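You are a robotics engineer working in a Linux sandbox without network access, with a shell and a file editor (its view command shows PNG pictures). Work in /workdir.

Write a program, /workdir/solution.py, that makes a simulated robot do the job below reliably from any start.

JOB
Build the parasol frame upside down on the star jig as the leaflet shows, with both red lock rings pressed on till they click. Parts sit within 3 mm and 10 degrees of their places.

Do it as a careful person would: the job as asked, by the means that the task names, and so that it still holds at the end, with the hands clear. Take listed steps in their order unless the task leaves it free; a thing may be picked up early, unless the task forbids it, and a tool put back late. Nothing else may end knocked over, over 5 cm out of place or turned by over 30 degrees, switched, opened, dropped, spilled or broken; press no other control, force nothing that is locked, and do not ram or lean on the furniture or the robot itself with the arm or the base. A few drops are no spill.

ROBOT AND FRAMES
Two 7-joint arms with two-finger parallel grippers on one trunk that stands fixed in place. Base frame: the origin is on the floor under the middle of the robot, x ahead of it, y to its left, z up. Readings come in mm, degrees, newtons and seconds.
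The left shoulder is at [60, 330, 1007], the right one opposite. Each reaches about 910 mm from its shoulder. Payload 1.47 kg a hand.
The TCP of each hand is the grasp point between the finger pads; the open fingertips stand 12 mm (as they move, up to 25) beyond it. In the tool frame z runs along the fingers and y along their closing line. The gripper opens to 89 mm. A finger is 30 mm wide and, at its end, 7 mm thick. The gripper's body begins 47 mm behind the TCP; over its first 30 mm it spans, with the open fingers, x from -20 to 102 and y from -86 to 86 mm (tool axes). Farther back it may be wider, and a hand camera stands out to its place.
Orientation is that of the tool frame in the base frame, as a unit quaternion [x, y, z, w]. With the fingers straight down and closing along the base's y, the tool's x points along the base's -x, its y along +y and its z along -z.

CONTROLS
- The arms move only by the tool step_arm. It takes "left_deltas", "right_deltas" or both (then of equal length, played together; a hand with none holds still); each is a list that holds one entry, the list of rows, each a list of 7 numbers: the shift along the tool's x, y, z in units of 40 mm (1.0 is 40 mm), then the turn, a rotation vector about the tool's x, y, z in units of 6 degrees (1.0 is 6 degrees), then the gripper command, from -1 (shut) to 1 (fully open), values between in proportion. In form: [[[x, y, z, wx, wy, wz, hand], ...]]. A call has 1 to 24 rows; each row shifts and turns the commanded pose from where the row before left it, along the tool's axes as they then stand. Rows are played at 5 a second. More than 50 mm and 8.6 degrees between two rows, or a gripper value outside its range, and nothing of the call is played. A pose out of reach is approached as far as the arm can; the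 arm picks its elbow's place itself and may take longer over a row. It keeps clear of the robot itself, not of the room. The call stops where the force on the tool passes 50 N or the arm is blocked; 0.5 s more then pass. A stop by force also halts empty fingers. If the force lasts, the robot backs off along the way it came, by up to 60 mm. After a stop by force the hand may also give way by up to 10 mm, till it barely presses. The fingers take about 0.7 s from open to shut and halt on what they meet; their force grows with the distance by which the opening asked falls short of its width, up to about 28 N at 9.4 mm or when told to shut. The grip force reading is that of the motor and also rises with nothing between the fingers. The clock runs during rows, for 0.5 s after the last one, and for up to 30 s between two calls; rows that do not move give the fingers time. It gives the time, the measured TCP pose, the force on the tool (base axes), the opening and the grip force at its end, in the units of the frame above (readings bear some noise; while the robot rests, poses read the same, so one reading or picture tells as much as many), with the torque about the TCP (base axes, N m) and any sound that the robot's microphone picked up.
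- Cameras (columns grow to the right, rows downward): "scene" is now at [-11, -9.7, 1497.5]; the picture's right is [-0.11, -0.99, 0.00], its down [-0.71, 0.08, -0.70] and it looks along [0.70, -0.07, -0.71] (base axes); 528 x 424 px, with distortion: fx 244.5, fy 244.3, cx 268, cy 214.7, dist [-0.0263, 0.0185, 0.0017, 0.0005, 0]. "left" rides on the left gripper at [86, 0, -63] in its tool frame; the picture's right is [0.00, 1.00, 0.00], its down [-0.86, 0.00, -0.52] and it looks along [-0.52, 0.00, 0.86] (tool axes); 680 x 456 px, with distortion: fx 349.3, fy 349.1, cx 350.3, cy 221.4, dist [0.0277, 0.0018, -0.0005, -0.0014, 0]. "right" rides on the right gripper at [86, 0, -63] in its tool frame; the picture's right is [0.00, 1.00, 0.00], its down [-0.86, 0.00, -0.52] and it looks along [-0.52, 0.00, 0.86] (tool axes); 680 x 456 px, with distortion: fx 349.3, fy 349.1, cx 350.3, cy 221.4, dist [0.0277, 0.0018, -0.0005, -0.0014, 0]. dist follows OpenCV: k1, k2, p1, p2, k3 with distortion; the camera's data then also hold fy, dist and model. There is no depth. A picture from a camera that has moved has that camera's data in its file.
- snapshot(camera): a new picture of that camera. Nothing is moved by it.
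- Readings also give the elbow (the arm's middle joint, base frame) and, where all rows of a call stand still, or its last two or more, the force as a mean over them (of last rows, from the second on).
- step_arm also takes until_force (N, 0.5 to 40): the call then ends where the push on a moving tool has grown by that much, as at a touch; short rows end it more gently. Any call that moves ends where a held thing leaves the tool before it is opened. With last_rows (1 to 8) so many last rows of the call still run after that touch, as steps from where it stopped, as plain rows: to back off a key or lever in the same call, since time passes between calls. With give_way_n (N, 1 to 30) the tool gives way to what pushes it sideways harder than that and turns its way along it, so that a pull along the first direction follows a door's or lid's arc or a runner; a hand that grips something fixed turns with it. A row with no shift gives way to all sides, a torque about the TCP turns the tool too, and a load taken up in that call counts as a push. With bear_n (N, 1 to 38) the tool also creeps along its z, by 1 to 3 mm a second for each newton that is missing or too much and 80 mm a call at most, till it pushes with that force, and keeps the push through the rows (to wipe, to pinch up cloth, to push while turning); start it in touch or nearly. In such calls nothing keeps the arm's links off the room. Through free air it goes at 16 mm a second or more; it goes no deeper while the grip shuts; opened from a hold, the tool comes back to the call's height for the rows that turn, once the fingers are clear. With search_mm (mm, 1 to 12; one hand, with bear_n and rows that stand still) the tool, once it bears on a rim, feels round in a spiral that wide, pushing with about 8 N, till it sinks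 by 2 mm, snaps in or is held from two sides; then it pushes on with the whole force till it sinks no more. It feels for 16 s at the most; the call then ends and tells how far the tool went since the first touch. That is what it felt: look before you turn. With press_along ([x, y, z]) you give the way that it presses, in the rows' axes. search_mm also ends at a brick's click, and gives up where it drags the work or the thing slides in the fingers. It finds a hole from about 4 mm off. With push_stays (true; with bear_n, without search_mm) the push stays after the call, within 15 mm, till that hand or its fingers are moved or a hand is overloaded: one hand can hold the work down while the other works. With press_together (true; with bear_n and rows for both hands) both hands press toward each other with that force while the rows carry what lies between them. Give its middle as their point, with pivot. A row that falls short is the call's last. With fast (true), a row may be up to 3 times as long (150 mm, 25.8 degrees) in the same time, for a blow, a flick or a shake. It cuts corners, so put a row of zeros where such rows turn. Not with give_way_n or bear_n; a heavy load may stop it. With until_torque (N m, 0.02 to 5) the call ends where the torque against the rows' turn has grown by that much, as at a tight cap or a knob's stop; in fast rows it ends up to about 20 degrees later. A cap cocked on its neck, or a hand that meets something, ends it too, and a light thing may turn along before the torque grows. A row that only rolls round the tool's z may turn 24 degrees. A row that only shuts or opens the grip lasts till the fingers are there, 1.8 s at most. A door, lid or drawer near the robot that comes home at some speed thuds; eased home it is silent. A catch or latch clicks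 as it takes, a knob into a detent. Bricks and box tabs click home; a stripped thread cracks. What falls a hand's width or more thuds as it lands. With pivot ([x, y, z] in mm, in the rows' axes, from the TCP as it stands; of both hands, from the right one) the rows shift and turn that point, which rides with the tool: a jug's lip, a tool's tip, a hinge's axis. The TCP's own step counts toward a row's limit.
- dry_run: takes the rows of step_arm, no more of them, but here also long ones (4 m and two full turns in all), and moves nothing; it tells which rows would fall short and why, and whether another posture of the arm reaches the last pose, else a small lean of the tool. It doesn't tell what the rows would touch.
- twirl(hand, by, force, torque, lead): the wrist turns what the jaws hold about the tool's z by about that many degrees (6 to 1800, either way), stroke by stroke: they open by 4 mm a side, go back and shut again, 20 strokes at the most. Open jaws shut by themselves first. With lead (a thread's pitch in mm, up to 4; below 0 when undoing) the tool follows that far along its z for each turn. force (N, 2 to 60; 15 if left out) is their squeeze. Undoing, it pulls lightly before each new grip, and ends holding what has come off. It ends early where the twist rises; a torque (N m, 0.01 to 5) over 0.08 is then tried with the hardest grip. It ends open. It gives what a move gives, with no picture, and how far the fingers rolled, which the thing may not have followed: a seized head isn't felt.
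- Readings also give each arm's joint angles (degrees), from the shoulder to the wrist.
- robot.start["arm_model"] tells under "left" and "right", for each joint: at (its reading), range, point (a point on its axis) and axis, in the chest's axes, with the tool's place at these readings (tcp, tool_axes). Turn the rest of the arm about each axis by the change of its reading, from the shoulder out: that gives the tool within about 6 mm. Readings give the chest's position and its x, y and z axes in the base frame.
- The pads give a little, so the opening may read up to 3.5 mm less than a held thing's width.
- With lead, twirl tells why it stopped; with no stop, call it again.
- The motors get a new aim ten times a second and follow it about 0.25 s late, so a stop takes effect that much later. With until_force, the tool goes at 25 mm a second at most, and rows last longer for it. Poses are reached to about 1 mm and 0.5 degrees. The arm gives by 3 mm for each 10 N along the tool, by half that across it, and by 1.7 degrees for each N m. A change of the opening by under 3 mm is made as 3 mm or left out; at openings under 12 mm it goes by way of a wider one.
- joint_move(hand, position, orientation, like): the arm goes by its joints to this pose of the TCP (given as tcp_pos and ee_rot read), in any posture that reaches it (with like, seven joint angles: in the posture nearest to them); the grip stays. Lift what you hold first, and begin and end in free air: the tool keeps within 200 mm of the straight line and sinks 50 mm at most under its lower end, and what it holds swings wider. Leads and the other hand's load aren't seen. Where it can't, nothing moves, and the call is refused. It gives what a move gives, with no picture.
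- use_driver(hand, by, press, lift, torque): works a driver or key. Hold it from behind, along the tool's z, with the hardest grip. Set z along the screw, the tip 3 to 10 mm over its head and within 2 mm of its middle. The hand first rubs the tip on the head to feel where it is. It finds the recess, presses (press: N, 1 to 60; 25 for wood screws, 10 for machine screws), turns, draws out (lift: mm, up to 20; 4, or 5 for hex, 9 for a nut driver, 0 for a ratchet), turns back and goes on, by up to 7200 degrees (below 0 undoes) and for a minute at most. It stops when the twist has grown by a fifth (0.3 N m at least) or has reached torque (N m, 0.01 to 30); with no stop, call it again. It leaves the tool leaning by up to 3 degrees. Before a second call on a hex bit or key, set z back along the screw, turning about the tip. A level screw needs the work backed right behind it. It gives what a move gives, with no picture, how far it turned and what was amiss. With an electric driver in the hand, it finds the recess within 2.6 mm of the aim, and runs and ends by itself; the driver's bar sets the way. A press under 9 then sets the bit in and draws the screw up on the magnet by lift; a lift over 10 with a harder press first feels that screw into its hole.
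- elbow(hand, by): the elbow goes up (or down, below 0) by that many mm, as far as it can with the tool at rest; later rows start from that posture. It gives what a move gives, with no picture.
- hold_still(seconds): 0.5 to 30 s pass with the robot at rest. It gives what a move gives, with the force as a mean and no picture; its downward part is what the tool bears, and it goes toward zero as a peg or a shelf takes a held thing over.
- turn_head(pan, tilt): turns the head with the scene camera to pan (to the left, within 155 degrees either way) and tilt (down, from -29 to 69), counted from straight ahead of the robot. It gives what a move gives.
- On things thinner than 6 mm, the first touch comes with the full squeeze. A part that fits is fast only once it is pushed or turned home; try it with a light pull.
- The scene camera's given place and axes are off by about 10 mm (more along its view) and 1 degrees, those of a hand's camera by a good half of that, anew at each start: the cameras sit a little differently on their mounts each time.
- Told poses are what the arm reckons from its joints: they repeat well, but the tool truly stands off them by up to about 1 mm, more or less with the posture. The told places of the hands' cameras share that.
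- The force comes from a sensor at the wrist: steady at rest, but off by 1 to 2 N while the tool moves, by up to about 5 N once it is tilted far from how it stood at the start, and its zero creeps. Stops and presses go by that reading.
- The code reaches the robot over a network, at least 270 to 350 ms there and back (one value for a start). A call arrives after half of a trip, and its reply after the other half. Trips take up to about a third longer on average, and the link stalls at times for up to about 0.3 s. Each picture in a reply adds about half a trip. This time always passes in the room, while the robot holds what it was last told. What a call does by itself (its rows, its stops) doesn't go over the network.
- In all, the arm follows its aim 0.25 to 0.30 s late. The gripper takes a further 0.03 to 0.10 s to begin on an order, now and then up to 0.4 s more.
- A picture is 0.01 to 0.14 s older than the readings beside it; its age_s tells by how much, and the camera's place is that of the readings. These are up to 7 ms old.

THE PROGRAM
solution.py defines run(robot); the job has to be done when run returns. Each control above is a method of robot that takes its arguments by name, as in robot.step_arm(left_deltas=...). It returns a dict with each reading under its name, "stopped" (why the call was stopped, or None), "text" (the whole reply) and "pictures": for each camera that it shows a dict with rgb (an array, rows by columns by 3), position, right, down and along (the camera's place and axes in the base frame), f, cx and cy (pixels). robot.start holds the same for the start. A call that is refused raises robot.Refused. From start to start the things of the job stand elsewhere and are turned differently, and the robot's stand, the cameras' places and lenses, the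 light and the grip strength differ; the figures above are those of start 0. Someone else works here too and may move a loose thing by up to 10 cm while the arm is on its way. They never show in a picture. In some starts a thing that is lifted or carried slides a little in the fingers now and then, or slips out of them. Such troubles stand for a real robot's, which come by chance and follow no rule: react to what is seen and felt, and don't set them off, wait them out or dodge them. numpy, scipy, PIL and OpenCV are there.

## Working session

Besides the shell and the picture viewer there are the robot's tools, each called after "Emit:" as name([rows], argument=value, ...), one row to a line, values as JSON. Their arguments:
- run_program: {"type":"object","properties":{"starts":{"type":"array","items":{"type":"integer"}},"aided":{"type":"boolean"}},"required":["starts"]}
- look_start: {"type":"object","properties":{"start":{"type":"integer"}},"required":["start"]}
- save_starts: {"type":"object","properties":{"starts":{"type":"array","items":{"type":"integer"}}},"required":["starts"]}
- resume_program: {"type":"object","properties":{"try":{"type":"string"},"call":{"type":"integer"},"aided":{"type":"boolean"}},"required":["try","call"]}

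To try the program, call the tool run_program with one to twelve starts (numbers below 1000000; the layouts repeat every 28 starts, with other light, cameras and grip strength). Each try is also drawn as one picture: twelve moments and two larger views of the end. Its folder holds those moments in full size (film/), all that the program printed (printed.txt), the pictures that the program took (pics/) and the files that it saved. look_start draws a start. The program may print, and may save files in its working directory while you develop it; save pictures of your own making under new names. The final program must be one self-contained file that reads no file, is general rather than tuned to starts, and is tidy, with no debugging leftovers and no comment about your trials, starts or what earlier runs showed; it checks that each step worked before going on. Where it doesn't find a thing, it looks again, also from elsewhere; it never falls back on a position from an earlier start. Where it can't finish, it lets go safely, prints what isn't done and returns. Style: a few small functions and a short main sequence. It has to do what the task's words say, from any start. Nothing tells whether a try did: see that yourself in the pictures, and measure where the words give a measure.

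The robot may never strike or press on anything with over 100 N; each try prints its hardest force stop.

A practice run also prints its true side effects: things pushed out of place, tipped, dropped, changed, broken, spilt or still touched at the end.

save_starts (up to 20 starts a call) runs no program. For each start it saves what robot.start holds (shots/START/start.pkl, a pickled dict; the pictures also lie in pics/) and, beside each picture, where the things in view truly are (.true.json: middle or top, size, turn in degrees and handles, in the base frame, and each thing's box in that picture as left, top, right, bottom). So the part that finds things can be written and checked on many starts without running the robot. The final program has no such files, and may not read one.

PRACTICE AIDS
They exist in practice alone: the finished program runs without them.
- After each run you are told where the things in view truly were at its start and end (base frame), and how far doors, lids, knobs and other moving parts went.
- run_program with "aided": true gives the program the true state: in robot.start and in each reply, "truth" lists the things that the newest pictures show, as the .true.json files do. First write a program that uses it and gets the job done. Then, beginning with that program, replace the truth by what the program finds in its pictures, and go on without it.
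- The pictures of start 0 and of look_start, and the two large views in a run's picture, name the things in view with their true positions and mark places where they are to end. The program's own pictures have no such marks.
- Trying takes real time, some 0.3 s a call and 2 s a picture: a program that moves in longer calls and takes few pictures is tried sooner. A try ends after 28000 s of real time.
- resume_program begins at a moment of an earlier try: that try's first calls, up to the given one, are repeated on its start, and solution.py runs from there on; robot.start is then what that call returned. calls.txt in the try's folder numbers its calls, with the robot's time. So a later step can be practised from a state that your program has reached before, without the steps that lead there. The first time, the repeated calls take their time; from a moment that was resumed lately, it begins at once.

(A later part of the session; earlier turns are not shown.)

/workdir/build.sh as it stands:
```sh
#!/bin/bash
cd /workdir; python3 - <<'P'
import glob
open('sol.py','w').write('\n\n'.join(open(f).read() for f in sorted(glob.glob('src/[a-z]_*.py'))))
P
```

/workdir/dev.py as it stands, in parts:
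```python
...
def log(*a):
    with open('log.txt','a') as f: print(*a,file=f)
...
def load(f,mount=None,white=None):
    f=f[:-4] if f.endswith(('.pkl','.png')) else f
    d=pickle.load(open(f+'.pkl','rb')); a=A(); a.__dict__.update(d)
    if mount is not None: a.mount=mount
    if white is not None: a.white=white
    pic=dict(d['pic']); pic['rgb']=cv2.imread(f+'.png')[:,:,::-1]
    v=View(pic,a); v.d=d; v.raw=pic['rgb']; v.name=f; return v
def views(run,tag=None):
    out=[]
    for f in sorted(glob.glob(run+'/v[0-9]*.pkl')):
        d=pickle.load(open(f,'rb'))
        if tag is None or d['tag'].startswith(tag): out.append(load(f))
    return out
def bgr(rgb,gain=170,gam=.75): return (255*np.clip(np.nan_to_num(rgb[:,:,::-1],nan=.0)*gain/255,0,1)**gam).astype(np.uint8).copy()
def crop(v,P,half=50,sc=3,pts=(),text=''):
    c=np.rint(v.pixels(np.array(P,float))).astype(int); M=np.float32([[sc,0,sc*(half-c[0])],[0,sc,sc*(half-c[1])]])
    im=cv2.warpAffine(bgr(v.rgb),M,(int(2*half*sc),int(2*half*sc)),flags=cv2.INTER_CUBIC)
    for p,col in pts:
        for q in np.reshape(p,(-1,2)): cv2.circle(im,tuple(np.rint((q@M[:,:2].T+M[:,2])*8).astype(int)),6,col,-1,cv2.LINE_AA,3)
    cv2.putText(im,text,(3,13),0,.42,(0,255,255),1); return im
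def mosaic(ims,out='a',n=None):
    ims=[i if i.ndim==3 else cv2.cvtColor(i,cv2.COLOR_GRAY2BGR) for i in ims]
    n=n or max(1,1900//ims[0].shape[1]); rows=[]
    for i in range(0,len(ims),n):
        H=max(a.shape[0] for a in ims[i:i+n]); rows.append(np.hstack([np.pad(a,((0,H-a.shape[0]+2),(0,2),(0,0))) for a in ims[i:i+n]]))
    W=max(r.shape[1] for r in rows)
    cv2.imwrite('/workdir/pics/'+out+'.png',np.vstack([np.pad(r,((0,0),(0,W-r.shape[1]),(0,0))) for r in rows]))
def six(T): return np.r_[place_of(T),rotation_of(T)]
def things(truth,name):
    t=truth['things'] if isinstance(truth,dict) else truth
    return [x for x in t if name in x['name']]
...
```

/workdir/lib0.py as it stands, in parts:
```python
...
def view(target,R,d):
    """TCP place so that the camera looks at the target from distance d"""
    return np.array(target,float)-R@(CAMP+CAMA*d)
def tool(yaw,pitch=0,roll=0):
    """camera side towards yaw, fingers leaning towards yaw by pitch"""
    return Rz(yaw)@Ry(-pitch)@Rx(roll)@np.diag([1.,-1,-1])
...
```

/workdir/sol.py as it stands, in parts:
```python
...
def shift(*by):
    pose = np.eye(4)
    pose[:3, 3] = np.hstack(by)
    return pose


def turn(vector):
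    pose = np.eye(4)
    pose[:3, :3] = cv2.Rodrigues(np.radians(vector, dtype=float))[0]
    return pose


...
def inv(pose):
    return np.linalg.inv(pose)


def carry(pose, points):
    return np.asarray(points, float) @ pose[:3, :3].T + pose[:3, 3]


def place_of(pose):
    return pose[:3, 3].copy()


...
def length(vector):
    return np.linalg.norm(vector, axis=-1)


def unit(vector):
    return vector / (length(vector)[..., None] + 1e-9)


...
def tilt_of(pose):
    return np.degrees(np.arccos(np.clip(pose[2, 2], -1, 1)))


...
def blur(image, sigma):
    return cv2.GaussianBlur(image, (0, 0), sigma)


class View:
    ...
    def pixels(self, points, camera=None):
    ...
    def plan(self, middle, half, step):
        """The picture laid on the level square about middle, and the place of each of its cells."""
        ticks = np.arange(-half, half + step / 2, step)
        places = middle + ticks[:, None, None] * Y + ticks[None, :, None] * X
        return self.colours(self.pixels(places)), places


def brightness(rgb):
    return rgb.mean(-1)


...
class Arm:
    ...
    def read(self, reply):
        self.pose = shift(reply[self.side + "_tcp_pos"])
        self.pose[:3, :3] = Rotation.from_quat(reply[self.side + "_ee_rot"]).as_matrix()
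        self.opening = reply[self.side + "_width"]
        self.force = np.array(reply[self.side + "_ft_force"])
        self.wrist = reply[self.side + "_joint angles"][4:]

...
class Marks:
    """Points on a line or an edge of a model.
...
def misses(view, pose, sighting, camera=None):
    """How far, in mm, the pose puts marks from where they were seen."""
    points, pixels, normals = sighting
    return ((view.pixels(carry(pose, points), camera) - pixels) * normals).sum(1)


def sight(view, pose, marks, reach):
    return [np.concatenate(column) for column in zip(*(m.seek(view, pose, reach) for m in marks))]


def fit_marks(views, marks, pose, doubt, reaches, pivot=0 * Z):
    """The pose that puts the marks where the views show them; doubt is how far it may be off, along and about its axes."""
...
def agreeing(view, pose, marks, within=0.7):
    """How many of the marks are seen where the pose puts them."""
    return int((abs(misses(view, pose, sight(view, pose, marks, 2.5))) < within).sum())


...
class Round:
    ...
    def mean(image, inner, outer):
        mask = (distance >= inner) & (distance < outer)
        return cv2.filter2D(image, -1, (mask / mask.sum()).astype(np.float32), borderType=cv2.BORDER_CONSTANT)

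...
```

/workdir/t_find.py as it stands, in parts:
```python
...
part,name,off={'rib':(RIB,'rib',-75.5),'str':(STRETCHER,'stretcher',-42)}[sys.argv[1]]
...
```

View /workdir/pics/a.png

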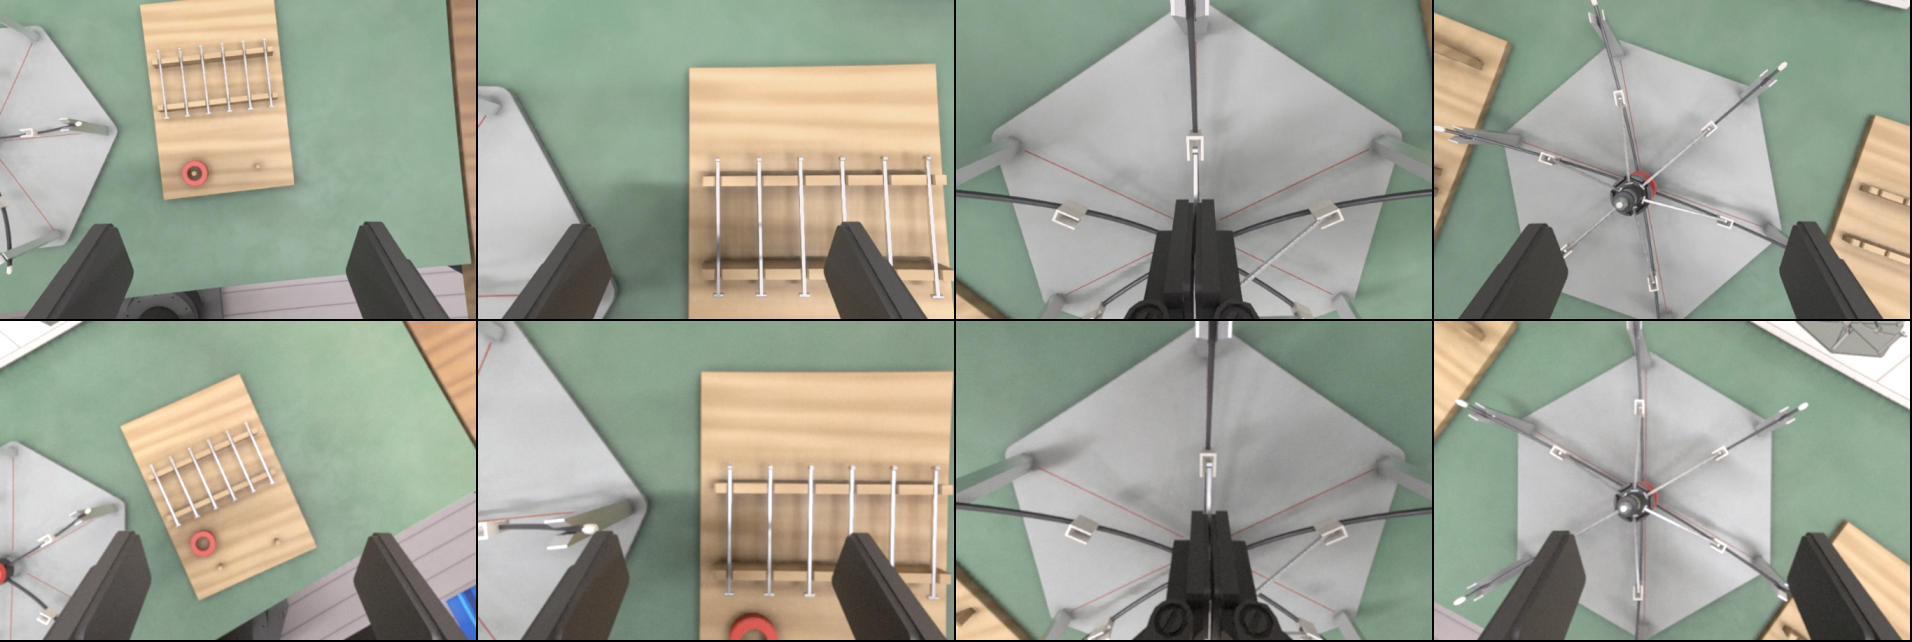

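```bash
cd /workdir && cp src/d_rods.py old/d_rods_v1.py && cat > src/d_rods.py <<'E'
# ---------------------------------------------------------------- seeing ribs and stretchers

def darkness(rgb):
    return -np.log(brightness(rgb) + 0.15)


def paleness(rgb):
    """High on white and silver, and nothing on wood, lit or not."""
    return rgb[..., 2] - 0.6 * rgb[..., 0]


def along_rib(x):
    """Points on the middle line of a rib."""
    return np.stack([x, 0 * x, x ** 2 / 455], -1)


class Rod:
    """A rib or a stretcher. Its frame lies in its T-pin, with x along it and y along the pin, as it rests in its rack.

    Its cues are (points, shade, width, contrast, weight): where streaks of that width do, or do not, show.
    """

    def __init__(self, name, shaft, ends, cues, middle, rest, girth):
        self.name, self.shaft, self.ends, self.marks, self.cues = name, shaft, ends, [shaft] + ends, cues
        self.middle, self.rest, self.girth = np.array(middle), rest, girth


SHAFT = np.r_[26:68:4.0, 90:143:4.0]
POCKET, CAP = np.array([76.7, 0, 23.5]), np.array([149.4, 0, 49.4])
PIN = Marks([(0, -2.5, 0), (0, 2.5, 0)], Y, X, paleness, 0.05, width=1.6, run=0.5)
RIB = Rod("rib", Marks(along_rib(SHAFT), unit(along_rib(SHAFT + 1) - along_rib(SHAFT)), Y, darkness, 0.15, width=3),
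          [PIN, Marks([POCKET - 6 * X, POCKET + 6 * X], Y, X, brightness, 0.1, width=1.2, run=1),
           Marks([(146, -0.4, 47.5), (146, 0.4, 47.5)], Y, -X, brightness, 0.15, run=0.5)],
          [(along_rib(SHAFT[::2]), darkness, 3, 0.3, 0.6), (np.array([POCKET, CAP]), paleness, 9, 0.25, 0.4)],
          middle=(77.2, 0, 17), rest=13.9, girth=3)
STRETCHER = Rod("stretcher", Marks(X * np.arange(6, 78, 3)[:, None], X, Y, paleness, 0.05, width=2.4),
                [PIN, Marks(84.2 * X, Y, X, paleness, 0.08, run=0.5)],
                [(X * np.arange(0, 83, 6.8)[:, None], paleness, 2.4, 0.12, 1), (X * np.c_[[-14, -7, 91, 98]], paleness, 2.4, 0.12, -0.6)],
                middle=(42, 0, 0), rest=15.2, girth=2.4)


def spot_rods(view, part, stance):
    """Rough poses of what looks like the part, when it lies as the stance has it but for its place and its yaw."""
    below = np.r_[view.camera[:2, 3], carry(stance, part.middle)[2]]
    rgb, layers = view.plan(below, 300, 1)[0], []
    for points, shade, width, contrast, weight in part.cues:
        image = np.nan_to_num(shade(rgb), nan=np.nanmedian(shade(rgb)))
        streaks = cv2.morphologyEx(image, cv2.MORPH_TOPHAT, np.ones((int(width) * 2 + 1,) * 2))
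        image = blur(cv2.dilate(np.clip(2 * streaks / contrast - 1, 0, 1), np.ones((3, 3))), 1) * weight / len(points)
        layers += [(image, offset) for offset in (points - part.middle) @ stance[:3, :3].T]
    best, yaws = np.zeros((2, 281, 281), np.float32)
    for yaw in range(0, 360, 2):
        score = 0
        for image, offset in layers:
            zoom = 1 / (1 - offset[2] / (view.camera[2, 3] - below[2]))
            matrix = np.c_[2 * zoom * np.eye(2), 300 + zoom * (carry(turn(Z * yaw), offset)[:2] - 280)]
            score = score + cv2.warpAffine(image, matrix, best.shape, flags=cv2.WARP_INVERSE_MAP)
        yaws[score > best], best = yaw, np.maximum(best, score)
    poses = []
    for row, column in sorted(np.argwhere((best > 0.6) & (best == cv2.dilate(best, np.ones((5, 5))))), key=lambda at: -best[tuple(at)]):
        pose = shift(below + [2 * column - 280, 2 * row - 280, 0]) @ turn(Z * yaws[row, column])
        if all(length(place_of(pose - other)) > 12 for other in poses):
            poses.append(pose)
    lie = shift(-place_of(stance)) @ stance @ shift(-part.middle)
    return [[pose @ turn(Z * way) @ lie for way in (0, 180)] for pose in poses[:16]]


def match(view, part, pose):
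    """The share of the part's shaft, and of its ends, that the view shows at this pose."""
    return (agreeing(view, pose, [part.shaft]) / len(part.shaft.points),
            agreeing(view, pose, part.ends, 1.2) / sum(len(marks.points) for marks in part.ends))


def find_rods(view, part, level):
    """The poses of the parts of this kind that rest in the view."""
    found = []
    for ways in spot_rods(view, part, shift(Z * level)):
        poses = [fit_marks([view], part.marks, pose, [4, 4, 0, 0, 0, 6], (5, 3, 2)) for pose in ways]
        pose = max(poses, key=lambda pose: sum(match(view, part, pose)))
        if min(match(view, part, pose)) > 0.6:
            found.append(pose)
    return found
E
./build.sh; time python3 t_find.py rib; time python3 t_find.py str
```

```text
021_start25/v022.pkl 4 3 []
024_start13/v012.pkl 6 3 []
024_start13/v019.pkl 5 1 []
024_start16/v020.pkl 4 3 []
024_start18/v012.pkl 6 5 []
024_start23/v020.pkl 4 3 []
024_start27/v012.pkl 6 4 []
024_start5/v012.pkl 6 2 []
024_start5/v020.pkl 4 1 []
024_start9/v012.pkl 6 5 []
011_start6/v009.pkl 6 0 []
150 177 [-0.04  0.05 -0.19  0.86  0.81] [0.88 0.91 0.42 0.09 0.09] [-2.85 -2.07 -1.69  0.64  0.67]
74 74 [ 0.72  0.02 -0.1   1.    1.  ] [0.98 0.83 0.29 0.   0.  ] [-0.91 -1.69 -0.5   1.    1.  ]
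real	0m26.222s
user	0m47.656s
sys	0m0.387s

real	0m8.756s
user	0m15.497s
sys	0m0.212s
```

```bash
cd /workdir && cat > /tmp/v.py <<'E'
from dev import *
ims=[]
for f in ('024_start13/v019','024_start5/v012','024_start27/v012','011_start6/v009'):
    v=load('runs/'+f); lev=(v.d['jig'][2,3] if v.d.get('jig') is not None else 745.8)+RIB.rest
    print(f,lev,v.d['white'])
    t=things(v.d['truth'],'rib'); c=np.mean([x['centre'] for x in t if x['foot_top_z'][0]<761],0)
    pts=[]
    for ways in spot_rods(v,RIB,shift(Z*lev)):
        p=fit_marks([v],RIB.marks,ways[0],[4,4,0,0,0,6],(5,3,2))
        s=sight(v,p,RIB.ends,2.5)
        print('  ',six(inv(ways[0])@p)[[0,1,5]],match(v,RIB,p),s[0][:,0],misses(v,p,s))
        s=sight(v,p,RIB.marks,2.5); pts+=[(v.pixels(carry(p,s[0])),(0,255,255)),(s[1],(0,0,255))]
    ims.append(crop(v,c,half=130,sc=3,pts=pts,text=f))
mosaic(ims,'a',2)
E
python3 /tmp/v.py
```

```text
024_start13/v019 759.6807332128636 [166.39 165.36 154.44]
   [ 2.63  0.96 -0.49] (0.56, 0.8333333333333334) [  0.    0.   70.7  82.7 146.  146. ] [ 0.19 -0.11  1.71  0.92  0.15  0.02]
   [ 0.11 -1.34  0.6 ] (0.84, 0.3333333333333333) [70.7 82.7] [-0.09  0.1 ]
   [ 3.41 -1.18  0.77] (0.6, 0.5) [ 70.7 146.  146. ] [-0.47 -0.02 -0.3 ]
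   [-0.26 -1.57  0.72] (0.88, 0.3333333333333333) [70.7 82.7] [0.01 0.05]
   [-1.19 -0.21 -0.24] (0.84, 0.16666666666666666) [70.7] [-0.02]
   [ 4.43 -0.22  0.05] (0.68, 0.3333333333333333) [70.7 82.7] [ 0.11 -0.68]
   [188.04  -2.66 -27.1 ] (0.08, 0.16666666666666666) [82.7] [-0.69]
   [-0.32  3.17 -0.95] (0.36, 0.0) [] []
   [ 0.51 -1.42  0.53] (0.52, 0.3333333333333333) [146. 146.] [-0.27  0.28]
   [ 0.19 -1.32  0.58] (0.48, 0.0) [] []
   [ 0.71  1.7  -0.48] (0.52, 0.3333333333333333) [146. 146.] [-0.28  0.23]
   [-0.9  -3.36  1.16] (0.44, 0.0) [] []
   [ 0.12 -0.83  0.14] (0.68, 0.0) [] []
   [-0.58  2.07 -0.7 ] (0.48, 0.16666666666666666) [146.] [-0.]
   [ 2.14  1.53 -0.63] (0.72, 0.3333333333333333) [146. 146.] [-0.04  0.02]
   [ 1.77  3.99 -1.61] (0.48, 0.16666666666666666) [146.] [-0.02]
024_start5/v012 758.4591286256275 [178.53 181.64 168.95]
   [ 2.99  1.05 -0.57] (0.56, 0.8333333333333334) [  0.    0.   82.7 146.  146. ] [0.03 0.21 0.94 0.24 0.07]
   [ 1.05 -0.29 -0.41] (0.48, 0.0) [] []
   [ 1.96  0.77 -0.24] (0.64, 0.6666666666666666) [  0.    0.   82.7 146.  146. ] [-0.12  0.32  1.28 -0.05  0.2 ]
   [ 3.7  -0.61  0.4 ] (0.56, 0.3333333333333333) [146. 146.] [ 0.06 -0.07]
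   [-1.63 -1.19  0.89] (0.56, 0.0) [] []
   [ 1.35  0.09 -0.35] (0.4, 0.16666666666666666) [146. 146.] [-1.49  0.07]
   [-0.85  0.23  0.29] (0.32, 0.0) [] []
   [-0.72 -1.12  0.9 ] (0.28, 0.0) [] []
   [ 2.41  0.52 -0.25] (0.64, 0.6666666666666666) [  0.    0.   82.7 146.  146. ] [0.32 0.51 1.34 0.14 0.27]
   [232.67  13.52 -35.65] (0.08, 0.0) [] []
   [ 4.19  3.09 -1.49] (0.6, 0.3333333333333333) [146. 146.] [ 0.05 -0.04]
   [ 3.21 -0.02 -0.27] (0.48, 0.3333333333333333) [146. 146.] [-0.03  0.01]
   [ 1.24  1.36 -0.87] (0.4, 0.3333333333333333) [146. 146.] [ 0.03 -0.03]
   [-0. -0.  0.] (0.6, 0.0) [] []
   [ 3.55 -1.49  0.88] (0.4, 0.3333333333333333) [146. 146.] [ 0.01 -0.02]
   [2.18 0.18 0.1 ] (0.36, 0.0) [] []
024_start27/v012 761.0884701339174 [139.14 138.24 122.81]
   [-2.56 -2.23  1.43] (0.88, 0.6666666666666666) [  0.   82.7 146.  146. ] [-0.9   0.59 -0.04  0.06]
   [ 1.76  0.51 -0.64] (0.84, 0.6666666666666666) [  0.    0.   82.7 146.  146. ] [-0.71 -1.25  0.95 -0.03 -0.04]
   [-0.44  0.76 -0.17] (0.68, 0.16666666666666666) [70.7] [-0.01]
   [ 4.38  0.66 -0.12] (0.72, 0.3333333333333333) [146. 146.] [-0.01  0.01]
   [4.59 0.09 0.09] (0.72, 0.3333333333333333) [146. 146.] [0.02 0.01]
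   [ 1.83 -0.86  0.96] (0.6, 0.0) [] []
   [-1.55  1.03 -0.8 ] (0.6, 0.16666666666666666) [146.] [-0.16]
   [158.7   3.7 -25.7] (0.04, 0.0) [] []
   [-0.  0. -0.] (0.52, 0.0) [] []
   [-0.91 -2.92  1.63] (0.48, 0.0) [] []
   [ 3.68  1.46 -0.92] (0.36, 0.3333333333333333) [146. 146.] [ 0.02 -0.02]
   [-0.36 -3.22  1.58] (0.64, 0.0) [] []
   [-0.01 -1.32  0.32] (0.52, 0.0) [] []
   [-0.2   3.21 -1.88] (0.52, 0.0) [] []
   [0.8  0.16 0.37] (0.48, 0.0) [] []
   [ 0.19 -0.38  0.56] (0.48, 0.16666666666666666) [146.] [1.17]
011_start6/v009 758.4982945185307 [171.29 165.19 153.06]
   [-3.08 -0.03  0.43] (0.92, 0.5) [  0.    0.   82.7 146.  146. ] [ 0.    0.1  -0.01  1.55  1.71]
   [-3.62  0.05  0.31] (0.92, 0.5) [  0.    0.   82.7 146.  146. ] [ 0.23  0.13 -0.14  1.57  1.81]
   [-4.51  0.15  0.32] (1.0, 0.5) [  0.    0.   82.7 146.  146. ] [0.03 0.09 0.01 1.57 1.71]
   [-1.8  -1.24  0.32] (0.96, 0.3333333333333333) [  0.    0.   82.7 146.  146. ] [1.87 1.91 1.26 0.   0.07]
   [-2.89 -1.16  0.27] (0.84, 0.5) [  0.    0.   82.7 146. ] [ 0.12  0.12 -0.39  1.88]
   [ 0.24 -1.22  0.32] (1.0, 0.5) [  0.    0.   82.7 146.  146. ] [ 0.1   0.05 -0.01  1.58  1.59]
   [ 0.85 -1.69  1.04] (0.84, 0.16666666666666666) [82.7] [-0.02]
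   [ 3.77 -6.3   2.92] (0.44, 0.3333333333333333) [ 70.7 146.  146. ] [-1.27 -0.07 -0.01]
   [-0.12 -1.14  0.21] (0.84, 0.0) [] []
   [-2.56 -2.59  0.6 ] (0.44, 0.16666666666666666) [146.] [0.05]
   [ 0.62  1.98 -0.94] (0.76, 0.0) [] []
   [-0.15 -1.07  0.71] (0.72, 0.0) [] []
   [-0. -0. -0.] (0.12, 0.0) [] []
   [147.14   1.37 -18.32] (0.04, 0.0) [] []
   [0. 0. 0.] (0.24, 0.0) [] []
   [-0.35  1.07 -0.08] (0.84, 0.0) [] []
```

View /workdir/pics/a.png

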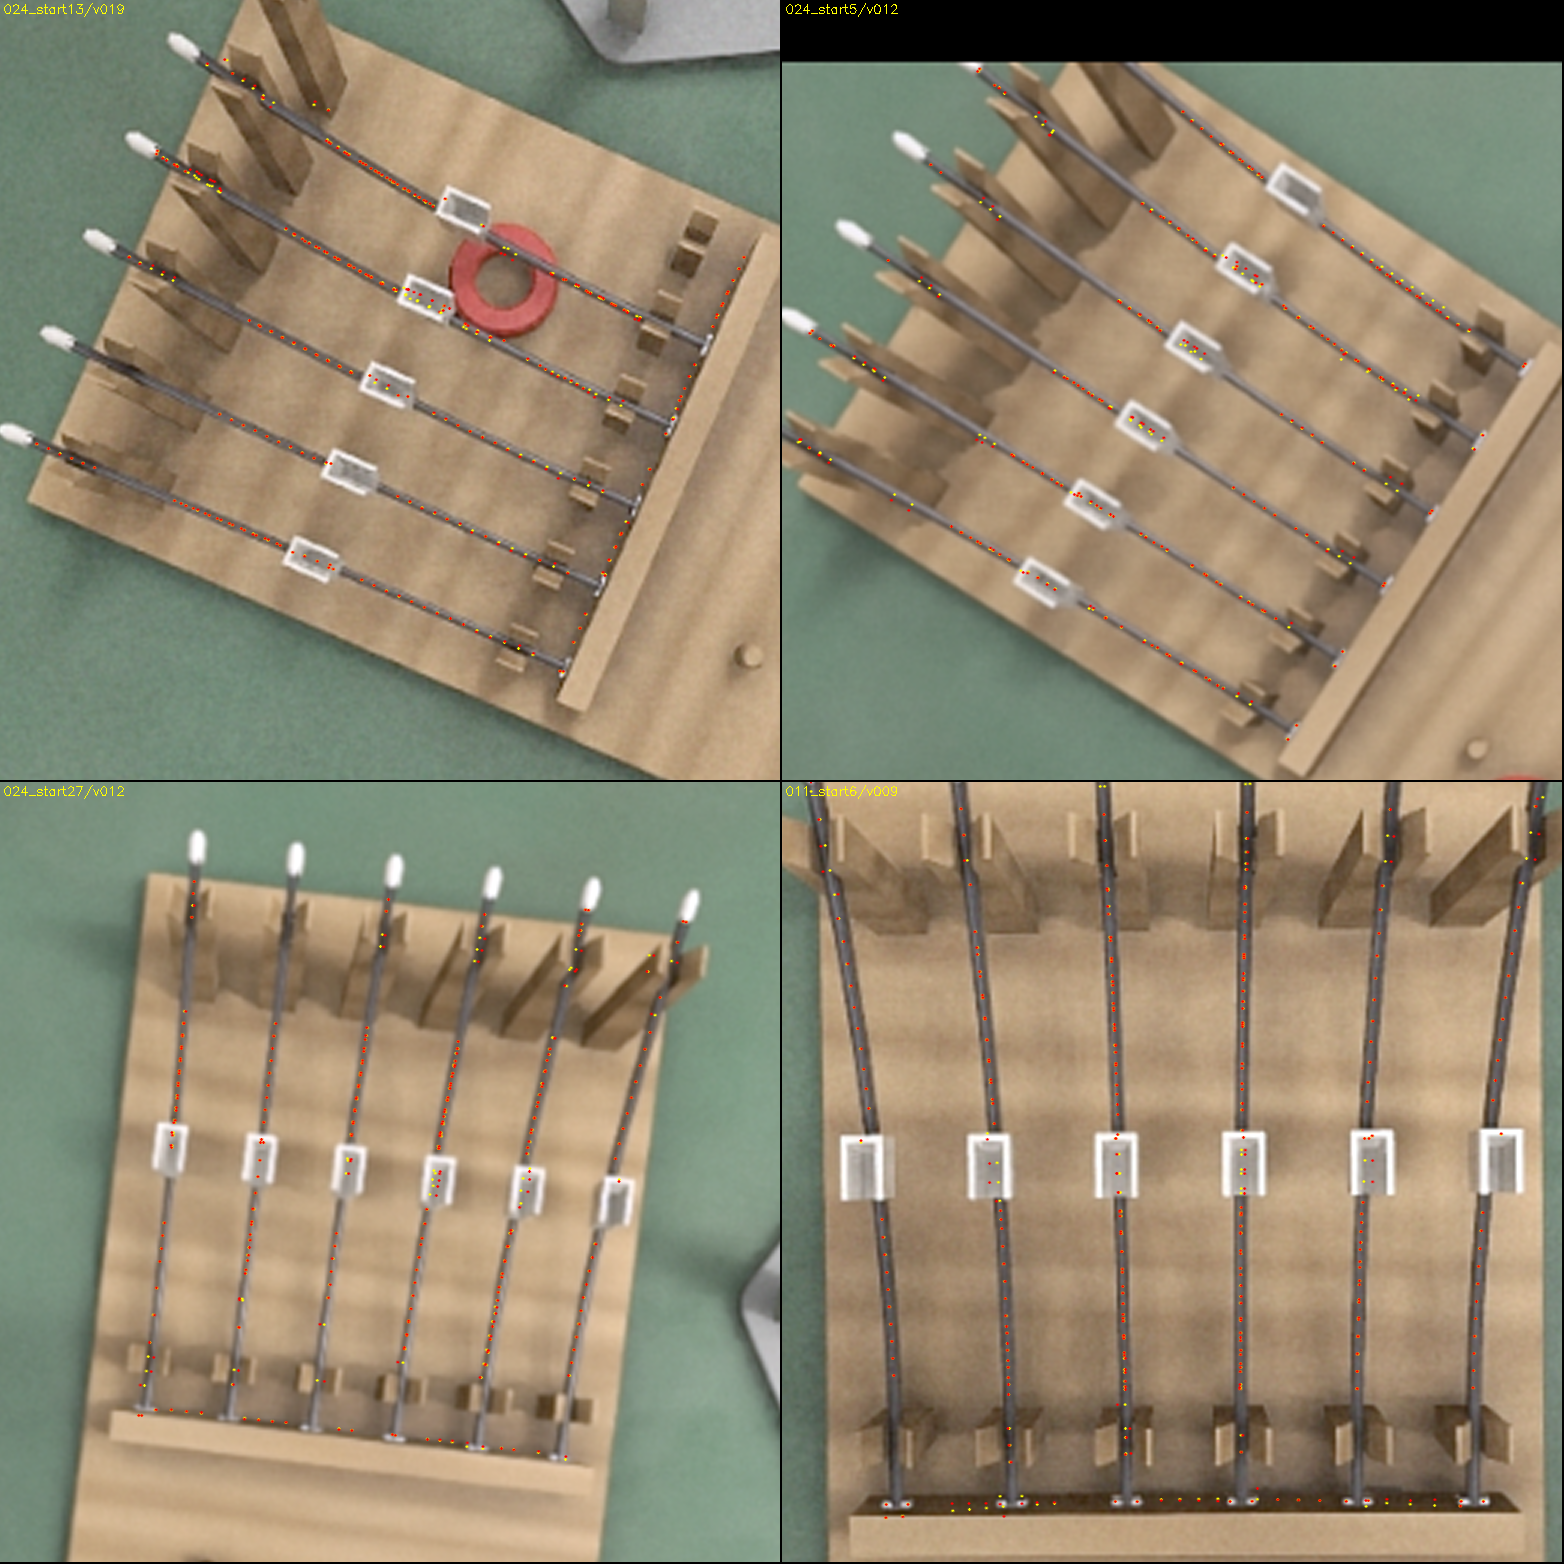

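```bash
cd /workdir && python3 - <<'E'
import re
s=open('src/d_rods.py').read()
s=s.replace('''def darkness(rgb):
    return -np.log(brightness(rgb) + 0.15)
''','''def steeliness(rgb):
    """High on a rib's dark grey, against wood, green and light grey alike."""
    return np.log(np.sqrt(rgb[..., 2] + 0.1) / (rgb[..., :2].max(-1) + 0.1))
''')
s=s.replace("Y, darkness, 0.15, width=3)","Y, steeliness, 0.1, width=3)")
s=s.replace("[(along_rib(SHAFT[::2]), darkness, 3, 0.3, 0.6), (np.array([POCKET, CAP]), paleness, 9, 0.25, 0.4)]",
 "[(along_rib(SHAFT[::2]), steeliness, 3, 0.2), (POCKET + 4 * X * [[-1], [1]], paleness, 9, 0.2), (CAP[None], paleness, 6, 0.2)]")
s=s.replace("[(X * np.arange(0, 83, 6.8)[:, None], paleness, 2.4, 0.12, 1), (X * np.c_[[-14, -7, 91, 98]], paleness, 2.4, 0.12, -0.6)]",
 "[(X * np.arange(0, 83, 6.8)[:, None], paleness, 2.4, 0.12), (X * np.c_[[-14, -7, 91, 98]], paleness, 2.4, -0.12)]")
a=s.index("    rgb, layers = view.plan"); b=s.index("    poses = []\n    for row")
s=s[:a]+'''    rgb, cues = view.plan(below, 300, 1)[0], []
    for points, shade, width, contrast in part.cues:
        image = np.nan_to_num(shade(rgb), nan=np.nanmedian(shade(rgb)))
        streaks = cv2.dilate(cv2.morphologyEx(image, cv2.MORPH_TOPHAT, np.ones((int(width) * 2 + 1,) * 2)), np.ones((3, 3)))
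        image = blur(np.clip(2 * streaks / contrast - np.sign(contrast) + (contrast < 0), 0, 1).astype(np.float32), 1)
        cues.append((image, (points - part.middle) @ stance[:3, :3].T))

    def seen(image, offset):
        """The image where a point at this offset from the part's middle shows, for each place of that middle."""
        zoom = 1 / (1 - offset[2] / (view.camera[2, 3] - below[2]))
        return cv2.warpAffine(image, np.c_[2 * zoom * np.eye(2), 300 + zoom * (offset[:2] - 280)], best.shape, flags=cv2.WARP_INVERSE_MAP)

    best, yaws = np.zeros((2, 281, 281), np.float32)
    for yaw in range(0, 360, 2):
        score = np.prod([sum(seen(image, offset) for offset in carry(turn(Z * yaw), offsets)) / len(offsets) for image, offsets in cues], 0)
        yaws[score > best], best = yaw, np.maximum(best, score)
'''+s[b:]
s=s.replace("(points, shade, width, contrast, weight): where streaks of that width do, or do not, show.","(points, shade, width, contrast): where streaks of that width show or, with a contrast below 0, do not.")
open('src/d_rods.py','w').write(s)
E
./build.sh; python3 t_find.py rib;  python3 t_find.py str
cat > /tmp/g.py <<'E'
from dev import *
# geometry: pocket rim positions relative to pin and cap
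from multiprocessing import Pool
fs=[]
for r in sorted(glob.glob('runs/02[14]_start*')):
    fs+=[f for f in sorted(glob.glob(r+'/v*.pkl')) if pickle.load(open(f,'rb'))['tag']=='pre rib'][:2]
M={'pin':PIN,'in':Marks([POCKET-7*X],Y,X,brightness,.1,width=1.2,run=1),'out':Marks([POCKET+6*X],Y,X,brightness,.1,width=1.2,run=1),'cap':RIB.ends[2]}
for f in fs:
    v=load(f); lev=v.d['jig'][2,3]+RIB.rest
    tr=[shift(t['centre'][:2],lev)@turn(Z*t['yaw'])@shift(-75.5*X) for t in things(v.d['truth'],'rib') if 755<t['foot_top_z'][0]<761]
    T=min(tr,key=lambda T:length(carry(T,100*X)-place_of(v.tool)))
    T=fit_marks([v],[RIB.shaft],T,[0,4,0,0,0,3],(5,3,2))
    o=[]
    for k,m in M.items():
        s=sight(v,T,[m],3.5); e=-misses(v,T,s)*(-1 if k=='cap' else 1); o.append(e.mean() if len(e) else np.nan)
    print(f[5:],round(v.d['jig'][2,3],1),np.array(o),match(v,RIB,T),round(180-tilt_of(v.tool)))
E
python3 /tmp/g.py
```

```text
024_start13/v012.pkl 6 4 []
024_start5/v012.pkl 6 5 []
024_start5/v020.pkl 4 3 []
011_start6/v009.pkl 6 0 []
167 177 [ 0.03 -0.1  -0.16  0.96  0.83] [0.9  0.94 0.42 0.04 0.08] [-2.89 -2.28 -1.71  0.84  0.67]
74 74 [ 0.72  0.02 -0.1   1.    1.  ] [0.98 0.83 0.29 0.   0.  ] [-0.91 -1.69 -0.5   1.    1.  ]
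021_start25/v013.pkl 745.6 [-1.89   nan -0.99 -1.02] (0.96, 0.5) 15
021_start25/v018.pkl 745.6 [-1.96   nan -1.2  -1.43] (1.0, 0.16666666666666666) 10
021_start6/v014.pkl 745.0 [-2.07   nan -1.03 -1.11] (0.96, 0.5) 10
021_start6/v019.pkl 745.0 [-1.9    nan -0.92 -0.98] (0.96, 0.5) 10
024_start10/v013.pkl 746.9 [ nan  nan 0.02 0.1 ] (1.0, 0.5) 30
024_start10/v017.pkl 746.9 [ 0.22   nan  0.64 -0.01] (1.0, 0.8333333333333334) 0
024_start13/v013.pkl 745.8 [-0.5    nan -0.12 -0.28] (1.0, 0.8333333333333334) 10
024_start13/v017.pkl 745.8 [0.7   nan 0.18  nan] (0.96, 0.5) 10
024_start16/v013.pkl 745.8 [  nan   nan -1.53 -1.08] (1.0, 0.3333333333333333) 30
024_start16/v017.pkl 745.8 [-0.94   nan -0.41 -0.8 ] (1.0, 0.8333333333333334) 5
024_start18/v013.pkl 746.2 [  nan   nan -0.34 -0.41] (1.0, 0.5) 25
024_start18/v017.pkl 746.2 [-0.82   nan  0.16 -0.43] (1.0, 0.8333333333333334) 0
024_start2/v013.pkl 745.9 [  nan -0.3   0.27  1.54] (1.0, 0.16666666666666666) 10
024_start23/v013.pkl 746.1 [  nan   nan -1.49 -1.12] (1.0, 0.3333333333333333) 30
024_start23/v017.pkl 746.1 [-1.38   nan -0.98 -1.42] (1.0, 0.16666666666666666) 5
024_start25/v013.pkl 745.4 [-1.63   nan -0.89 -0.91] (1.0, 0.5) 15
024_start25/v017.pkl 745.4 [-2.41   nan -1.47 -1.45] (1.0, 0.0) 10
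024_start27/v013.pkl 747.2 [-0.96   nan -0.3  -0.2 ] (1.0, 0.8333333333333334) 20
024_start27/v017.pkl 747.2 [-1.24   nan -0.45 -0.65] (1.0, 0.5) 10
024_start5/v013.pkl 744.6 [1.03  nan 1.52 1.24] (1.0, 0.3333333333333333) 10
024_start5/v017.pkl 744.6 [0.36  nan 0.79 0.48] (1.0, 0.8333333333333334) 10
024_start9/v013.pkl 746.3 [  nan   nan -0.32  0.04] (1.0, 0.5) 30
024_start9/v017.pkl 746.3 [-0.13   nan  0.37 -0.16] (0.96, 0.8333333333333334) 0
```

```bash
cd /workdir && python3 - <<'E'
s=open('src/d_rods.py').read()
s=s.replace("Marks([POCKET - 6 * X, POCKET + 6 * X], Y, X,","Marks(POCKET + 6 * X, Y, X,")
s=s.replace("if min(match(view, part, pose)) > 0.6:","if shown(view, part, pose):")
s=s.replace('''def find_rods(''','''def shown(view, part, pose):
    shaft, ends = match(view, part, pose)
    return shaft > 0.6 and ends > 0.35


def find_rods(''')
open('src/d_rods.py','w').write(s)
E
./build.sh; python3 t_find.py rib; cat t_err.py; python3 t_err.py runs/024_start{5,25,10,27} 2>&1 | cut -c1-200
```

```text
024_start5/v012.pkl 6 11 [[55.9, -4.1, 172.3, 0.7, 0.4], [-10.8, -0.4, 176.5, 0.6, 0.4], [-11.2, -1.4, -175.6, 0.8, 0.4], [-11.4, -1.0, -178.2, 0.9, 0.4], [-10.9, 0.3, 171.4, 0.6, 0.4], [-22.8, -1.2, -178.4, 0.7, 0.4]]
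024_start5/v020.pkl 4 8 [[-12.3, -2.4, -179.2, 0.8, 0.4], [-11.5, -2.0, 178.2, 0.8, 0.4], [55.4, -4.7, 174.8, 0.7, 0.4], [-22.9, -2.0, 177.9, 0.7, 0.4], [-23.8, -2.9, -176.2, 0.8, 0.4]]
011_start19/v010.pkl 6 7 [[15.9, -0.7, 177.8, 1.0, 0.4]]
175 177 [ 0.03 -0.15 -0.18  0.96  0.95] [0.89 0.95 0.42 0.04 0.11] [-2.89 -2.28 -1.71  0.84  0.6 ]
from dev import *
for run in sys.argv[1:]:
  for name,part,C in (('rib',RIB,(76.2,0,26.0)),('stretcher',STRETCHER,(42,0,0))):
    V=[v for v in views('runs/'+run,'inhand '+name)]
    seen=set()
    for v in V:
        if v.d['tag'] in seen: continue
        seen.add(v.d['tag']); k=int(v.d['tag'].split()[-1])
        jig=fit_marks([v],JIG_MARKS,v.d['jig'],[4,4,2,.3,.3,1],(9,4,2)); F=jig@turn(Z*60*k)
        P=v.tool@v.d['extra']['held']; c=carry(P,C)
        t=min(things(v.d['truth'],name),key=lambda t:length(np.array(t['centre'])-c)); j=things(v.d['truth'],'jig')[0]
        er=(c-t['centre'])@F[:3,:3]; ej=(carry(jig,Z*21)-[*j['centre'][:2],766.8])@F[:3,:3]
        e0=(carry(v.d['jig'],Z*21)-[*j['centre'][:2],766.8])@F[:3,:3]
        print(run,name,k,'rod err',er.round(1),'jig err',ej.round(1),'prior',e0.round(1),'rel',(er-ej).round(1),'tilt',rotation_of(inv(levelled(F,0))@F).round(2),t['tilt'],rotation_of(inv(F)@P)[1].round(1))
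```

```bash
cd /workdir && python3 - <<'E'
s=open('src/d_rods.py').read()
s=s.replace("for way in (0, 180)] for pose in poses[:16]]","for way in ([0] if part is RIB else [0, 180])] for pose in poses[:12]]")
open('src/d_rods.py','w').write(s)
E
./build.sh; python3 t_find.py rib; python3 t_err.py 024_start{5,25,10,27} 2>&1 | cut -c5-200
cat > /tmp/v.py <<'E'
from dev import *
ims=[]
for r,ks in (('024_start5',(2,3,4)),('024_start25',(0,1,2))):
  for k in ks:
    v=views(f'runs/{r}','inhand rib %d'%k)[0]
    im=bgr(v.rgb)[:,200:500].copy(); P=v.tool@v.d['extra']['held']
    for q in v.pixels(carry(P,[(146,4,47.5),(83,6,23.5),(0,5,0)])): cv2.line(im,(int(q[0])-200,int(q[1])),(int(q[0])-180,int(q[1])),(0,0,255),1)
    ims.append(im)
mosaic(ims,'a',6)
E
python3 /tmp/v.py
```

```text
021_start6/v013.pkl 6 6 [[-4.4, 0.4, 179.1, 0.9, 0.4]]
021_start6/v023.pkl 4 3 []
024_start10/v012.pkl 6 5 []
024_start13/v012.pkl 6 5 []
024_start16/v012.pkl 6 5 [[-3.9, 0.8, 175.7, 0.8, 0.4], [-3.7, 0.2, 166.8, 0.8, 0.4]]
024_start16/v020.pkl 4 3 []
024_start18/v012.pkl 6 2 [[-3.1, -0.0, -179.6, 0.9, 0.4]]
024_start18/v020.pkl 4 3 []
024_start2/v012.pkl 6 5 []
024_start25/v012.pkl 6 5 []
024_start27/v012.pkl 6 4 [[-5.8, -1.0, 178.6, 0.8, 0.4]]
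024_start5/v012.pkl 6 7 [[55.9, -4.1, 172.3, 0.7, 0.4], [-10.8, -0.4, 176.5, 0.6, 0.4]]
024_start5/v020.pkl 4 5 [[-11.5, -2.0, 178.2, 0.8, 0.4], [55.4, -4.7, 174.8, 0.7, 0.4]]
024_start9/v012.pkl 6 6 [[-2.7, 1.7, 168.1, 0.8, 0.4]]
011_start19/v010.pkl 6 7 [[15.9, -0.7, 177.8, 1.0, 0.4]]
155 177 [ 0.02 -0.17 -0.16  0.96  0.95] [0.89 0.97 0.4  0.04 0.11] [-2.89 -2.28 -1.71  0.84  0.6 ]
start5 rib 0 rod err [ 1.3 -0.9 -1.1] jig err [ 0.9 -1.2 -0.9] prior [ 0.6 -2.  -1.3] rel [ 0.4  0.3 -0.2] tilt [-0.24 -0.45 -0.  ] 2 -1.5
start5 rib 1 rod err [ 0.7 -0.9 -1.3] jig err [-0.5 -1.1 -0.8] prior [-1.4 -2.1 -1.2] rel [ 1.2  0.2 -0.5] tilt [-0.23 -0.2  -0.  ] 2 -1.7
start5 rib 2 rod err [ 1.7  0.9 -2.2] jig err [ 0.9  0.3 -2.5] prior [-2.2 -0.3 -1.2] rel [0.8 0.7 0.3] tilt [-0.11 -0.5  -0.  ] 1 -1.3
start5 rib 3 rod err [ 0.4  0.7 -1.9] jig err [ 0.2  0.6 -0.6] prior [-1.1  1.  -1.2] rel [ 0.2  0.1 -1.3] tilt [-0.02 -0.39 -0.  ] 2 -1.6
start5 rib 4 rod err [1.6 0.  1. ] jig err [ 1.2  0.4 -1. ] prior [ 0.7  1.6 -1.2] rel [ 0.4 -0.4  1.9] tilt [-0.1  -0.57 -0.  ] 6 -1.6
start25 rib 0 rod err [-0.   0.4 -1.6] jig err [-0.   1.   0.3] prior [ 0.3  0.8 -0.4] rel [ 0.  -0.6 -1.9] tilt [ 0.14 -0.41  0.  ] 3 -1.7
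start25 rib 1 rod err [ 0.5 -0.4 -0.4] jig err [0.9 0.7 0.1] prior [ 1.   0.3 -0.4] rel [-0.3 -1.1 -0.6] tilt [ 0.06 -0.49  0.  ] 2 -1.5
start25 rib 2 rod err [ 1.5 -0.5  1.5] jig err [ 1.1 -0.5 -0.4] prior [ 0.7 -0.4 -0.4] rel [ 0.4 -0.   1.9] tilt [ 0.05 -0.57  0.  ] 6 -1.4
start10 rib 0 rod err [ 0.8 -0.8  2. ] jig err [-0.5 -2.1  0.9] prior [ 0.6 -1.4  1.1] rel [1.3 1.3 1.1] tilt [-0.01 -0.48 -0.  ] 3 -1.5
start10 rib 1 rod err [ 0.4 -0.5  1.9] jig err [-0.3 -1.4  1.3] prior [-0.9 -0.7  1.1] rel [0.7 0.9 0.6] tilt [ 0.02  0.13 -0.  ] 2 -2.2
start10 rib 2 rod err [ 1.2 -0.4  0.4] jig err [-0.2 -0.3  0.7] prior [-1.   0.3  1.1] rel [ 1.4 -0.1 -0.2] tilt [ 0.22 -0.2   0.  ] 2 -1.6
start10 rib 3 rod err [ 0.4 -0.4  1.3] jig err [0.5 0.  0.4] prior [-0.2  0.8  1.1] rel [-0.1 -0.4  0.8] tilt [ 0.23  0.13 -0.  ] 2 -2.1
start10 rib 4 rod err [ 1.4 -0.4  0.7] jig err [ 0.2 -0.5 -0.1] prior [0.3 0.3 1.1] rel [1.2 0.  0.8] tilt [ 0.17 -0.62  0.  ] 3 -1.5
start10 rib 5 rod err [ 0.9 -0.8  1.1] jig err [ 0.  -1.2  0.2] prior [ 0.4 -0.4  1.1] rel [0.9 0.5 0.9] tilt [ 0.08 -0.59  0.  ] 2 -1.3
start10 stretcher 0 rod err [-0.3  1.8  0.6] jig err [0.9 1.  2.2] prior [1.9 1.2 0.2] rel [-1.3  0.8 -1.6] tilt [-0.05 -0.17 -0.  ] 20 20.3
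start10 stretcher 1 rod err [0.1 0.1 0.5] jig err [ 1.2 -0.5  2.7] prior [ 1.5 -0.6  0.2] rel [-1.1  0.6 -2.2] tilt [-0.19 -0.16 -0.  ] 20 19.9
start10 stretcher 2 rod err [-0.5  0.  -0.3] jig err [-0.3  0.1  1.1] prior [ 0.4 -1.6  0.2] rel [-0.1 -0.  -1.3] tilt [ 0.01 -0.1   0.  ] 20 20.2
start10 stretcher 3 rod err [-0.6 -1.1 -1. ] jig err [-0.1 -0.6  0.5] prior [-1.1  0.5  0.2] rel [-0.5 -0.5 -1.5] tilt [-0.02 -0.16 -0.  ] 20 20.0
start10 stretcher 4 rod err [-0.8 -0.7 -0.7] jig err [-0.5  0.1  0.3] prior [-0.4  0.9  0.2] rel [-0.3 -0.8 -1. ] tilt [-0.07 -0.19 -0.  ] 20 20.1
start10 stretcher 5 rod err [-0.1  0.3 -0.5] jig err [-0.4  0.5 -0.1] prior [0.4 0.6 0.2] rel [ 0.4 -0.1 -0.4] tilt [-0.14 -0.1  -0.  ] 20 20.1
start27 rib 0 rod err [0.6 0.6 0.9] jig err [-0.1  1.6  2.1] prior [0.1 1.7 1.4] rel [ 0.8 -0.9 -1.2] tilt [ 0.39 -0.3   0.  ] 2 -1.5
start27 rib 1 rod err [ 1.1 -0.1  1.6] jig err [0.5 0.9 2.8] prior [1.3 0.9 1.4] rel [ 0.7 -1.  -1.2] tilt [ 0.32 -0.11  0.  ] 2 -2.1
```

View /workdir/pics/a.png

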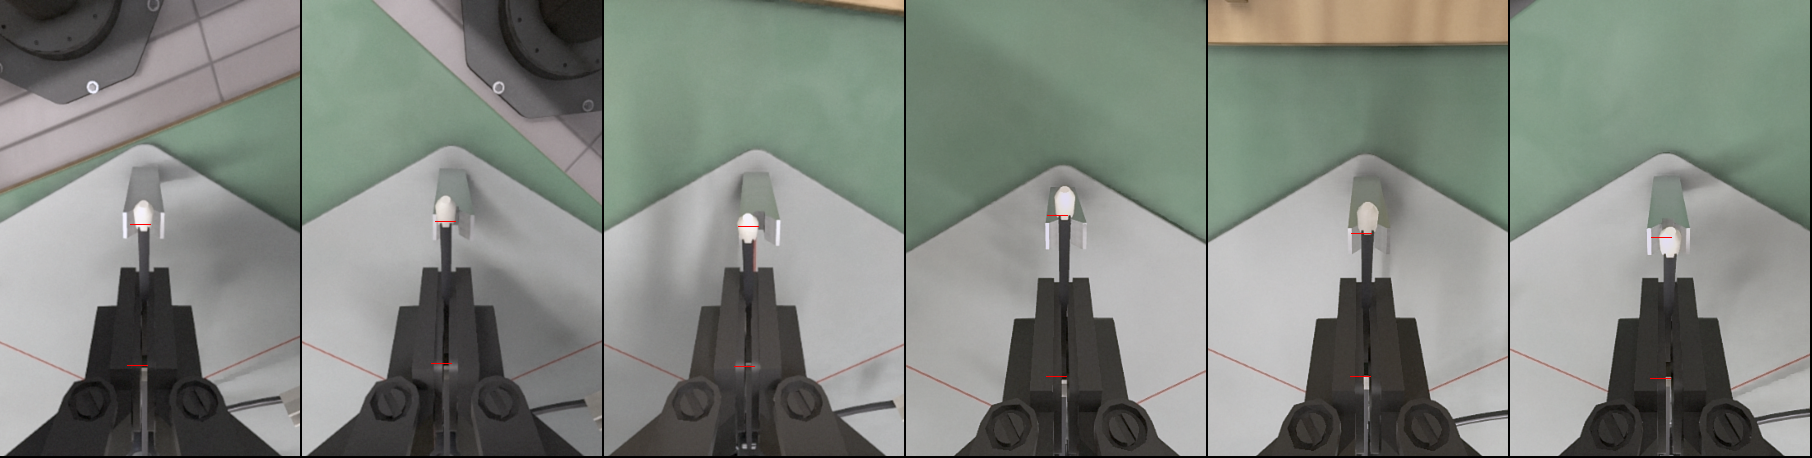

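```bash
cd /workdir && cat > /tmp/g.py <<'E'
from dev import *
fs=[]
for r in sorted(glob.glob('runs/02[14]_start*')):
    fs+=[f for f in sorted(glob.glob(r+'/v*.pkl')) if pickle.load(open(f,'rb'))['tag']=='find rib'][:1]
for f in fs:
    v=load(f); lev=v.d['jig'][2,3]+RIB.rest
    tr=[shift(t['centre'][:2],lev)@turn(Z*t['yaw'])@shift(-75.5*X) for t in things(v.d['truth'],'rib') if 755<t['foot_top_z'][0]<761]
    o=[]
    for T in tr:
        row=[]
        for P in (CAP,0*X,POCKET):
            im=paleness(v.plan(carry(T,P),20,1)[0]); im=np.nan_to_num(im,nan=0)
            im=blur(im,1.5); th=cv2.morphologyEx(im,cv2.MORPH_TOPHAT,np.ones((13,13)) if P is not POCKET else np.ones((19,19)))
            row.append(th[18:23,18:23].max())
        o.append(row)
    o=np.array(o); print(f[5:],o[:,0],o[:,1].max().round(2),o[:,2].min().round(2))
E
python3 /tmp/g.py
```

```text
021_start25/v012.pkl [0.25 0.24 0.23 0.25 0.23 0.21] 0.17 0.24
021_start6/v013.pkl [0.25 0.27 0.25 0.23 0.24 0.26] 0.16 0.29
024_start10/v012.pkl [0.19 0.18 0.19 0.2  0.19 0.17] 0.18 0.25
024_start13/v012.pkl [0.21 0.2  0.19 0.2  0.19 0.2 ] 0.15 0.24
024_start16/v012.pkl [0.22 0.23 0.22 0.21 0.23 0.21] 0.23 0.26
024_start18/v012.pkl [0.21 0.22 0.22 0.24 0.22 0.19] 0.19 0.25
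024_start2/v012.pkl [0.22 0.21 0.2  0.21 0.19 0.18] 0.18 0.21
024_start23/v012.pkl [0.22 0.22 0.22 0.22 0.22 0.18] 0.22 0.31
024_start25/v012.pkl [0.24 0.25 0.23 0.24 0.26 0.2 ] 0.18 0.29
024_start27/v012.pkl [0.2  0.19 0.19 0.19 0.2  0.18] 0.19 0.36
024_start5/v012.pkl [0.22 0.22 0.24 0.21 0.18 0.  ] 0.17 0.28
024_start9/v012.pkl [0.2  0.19 0.18 0.19 0.18 0.17] 0.21 0.21
```

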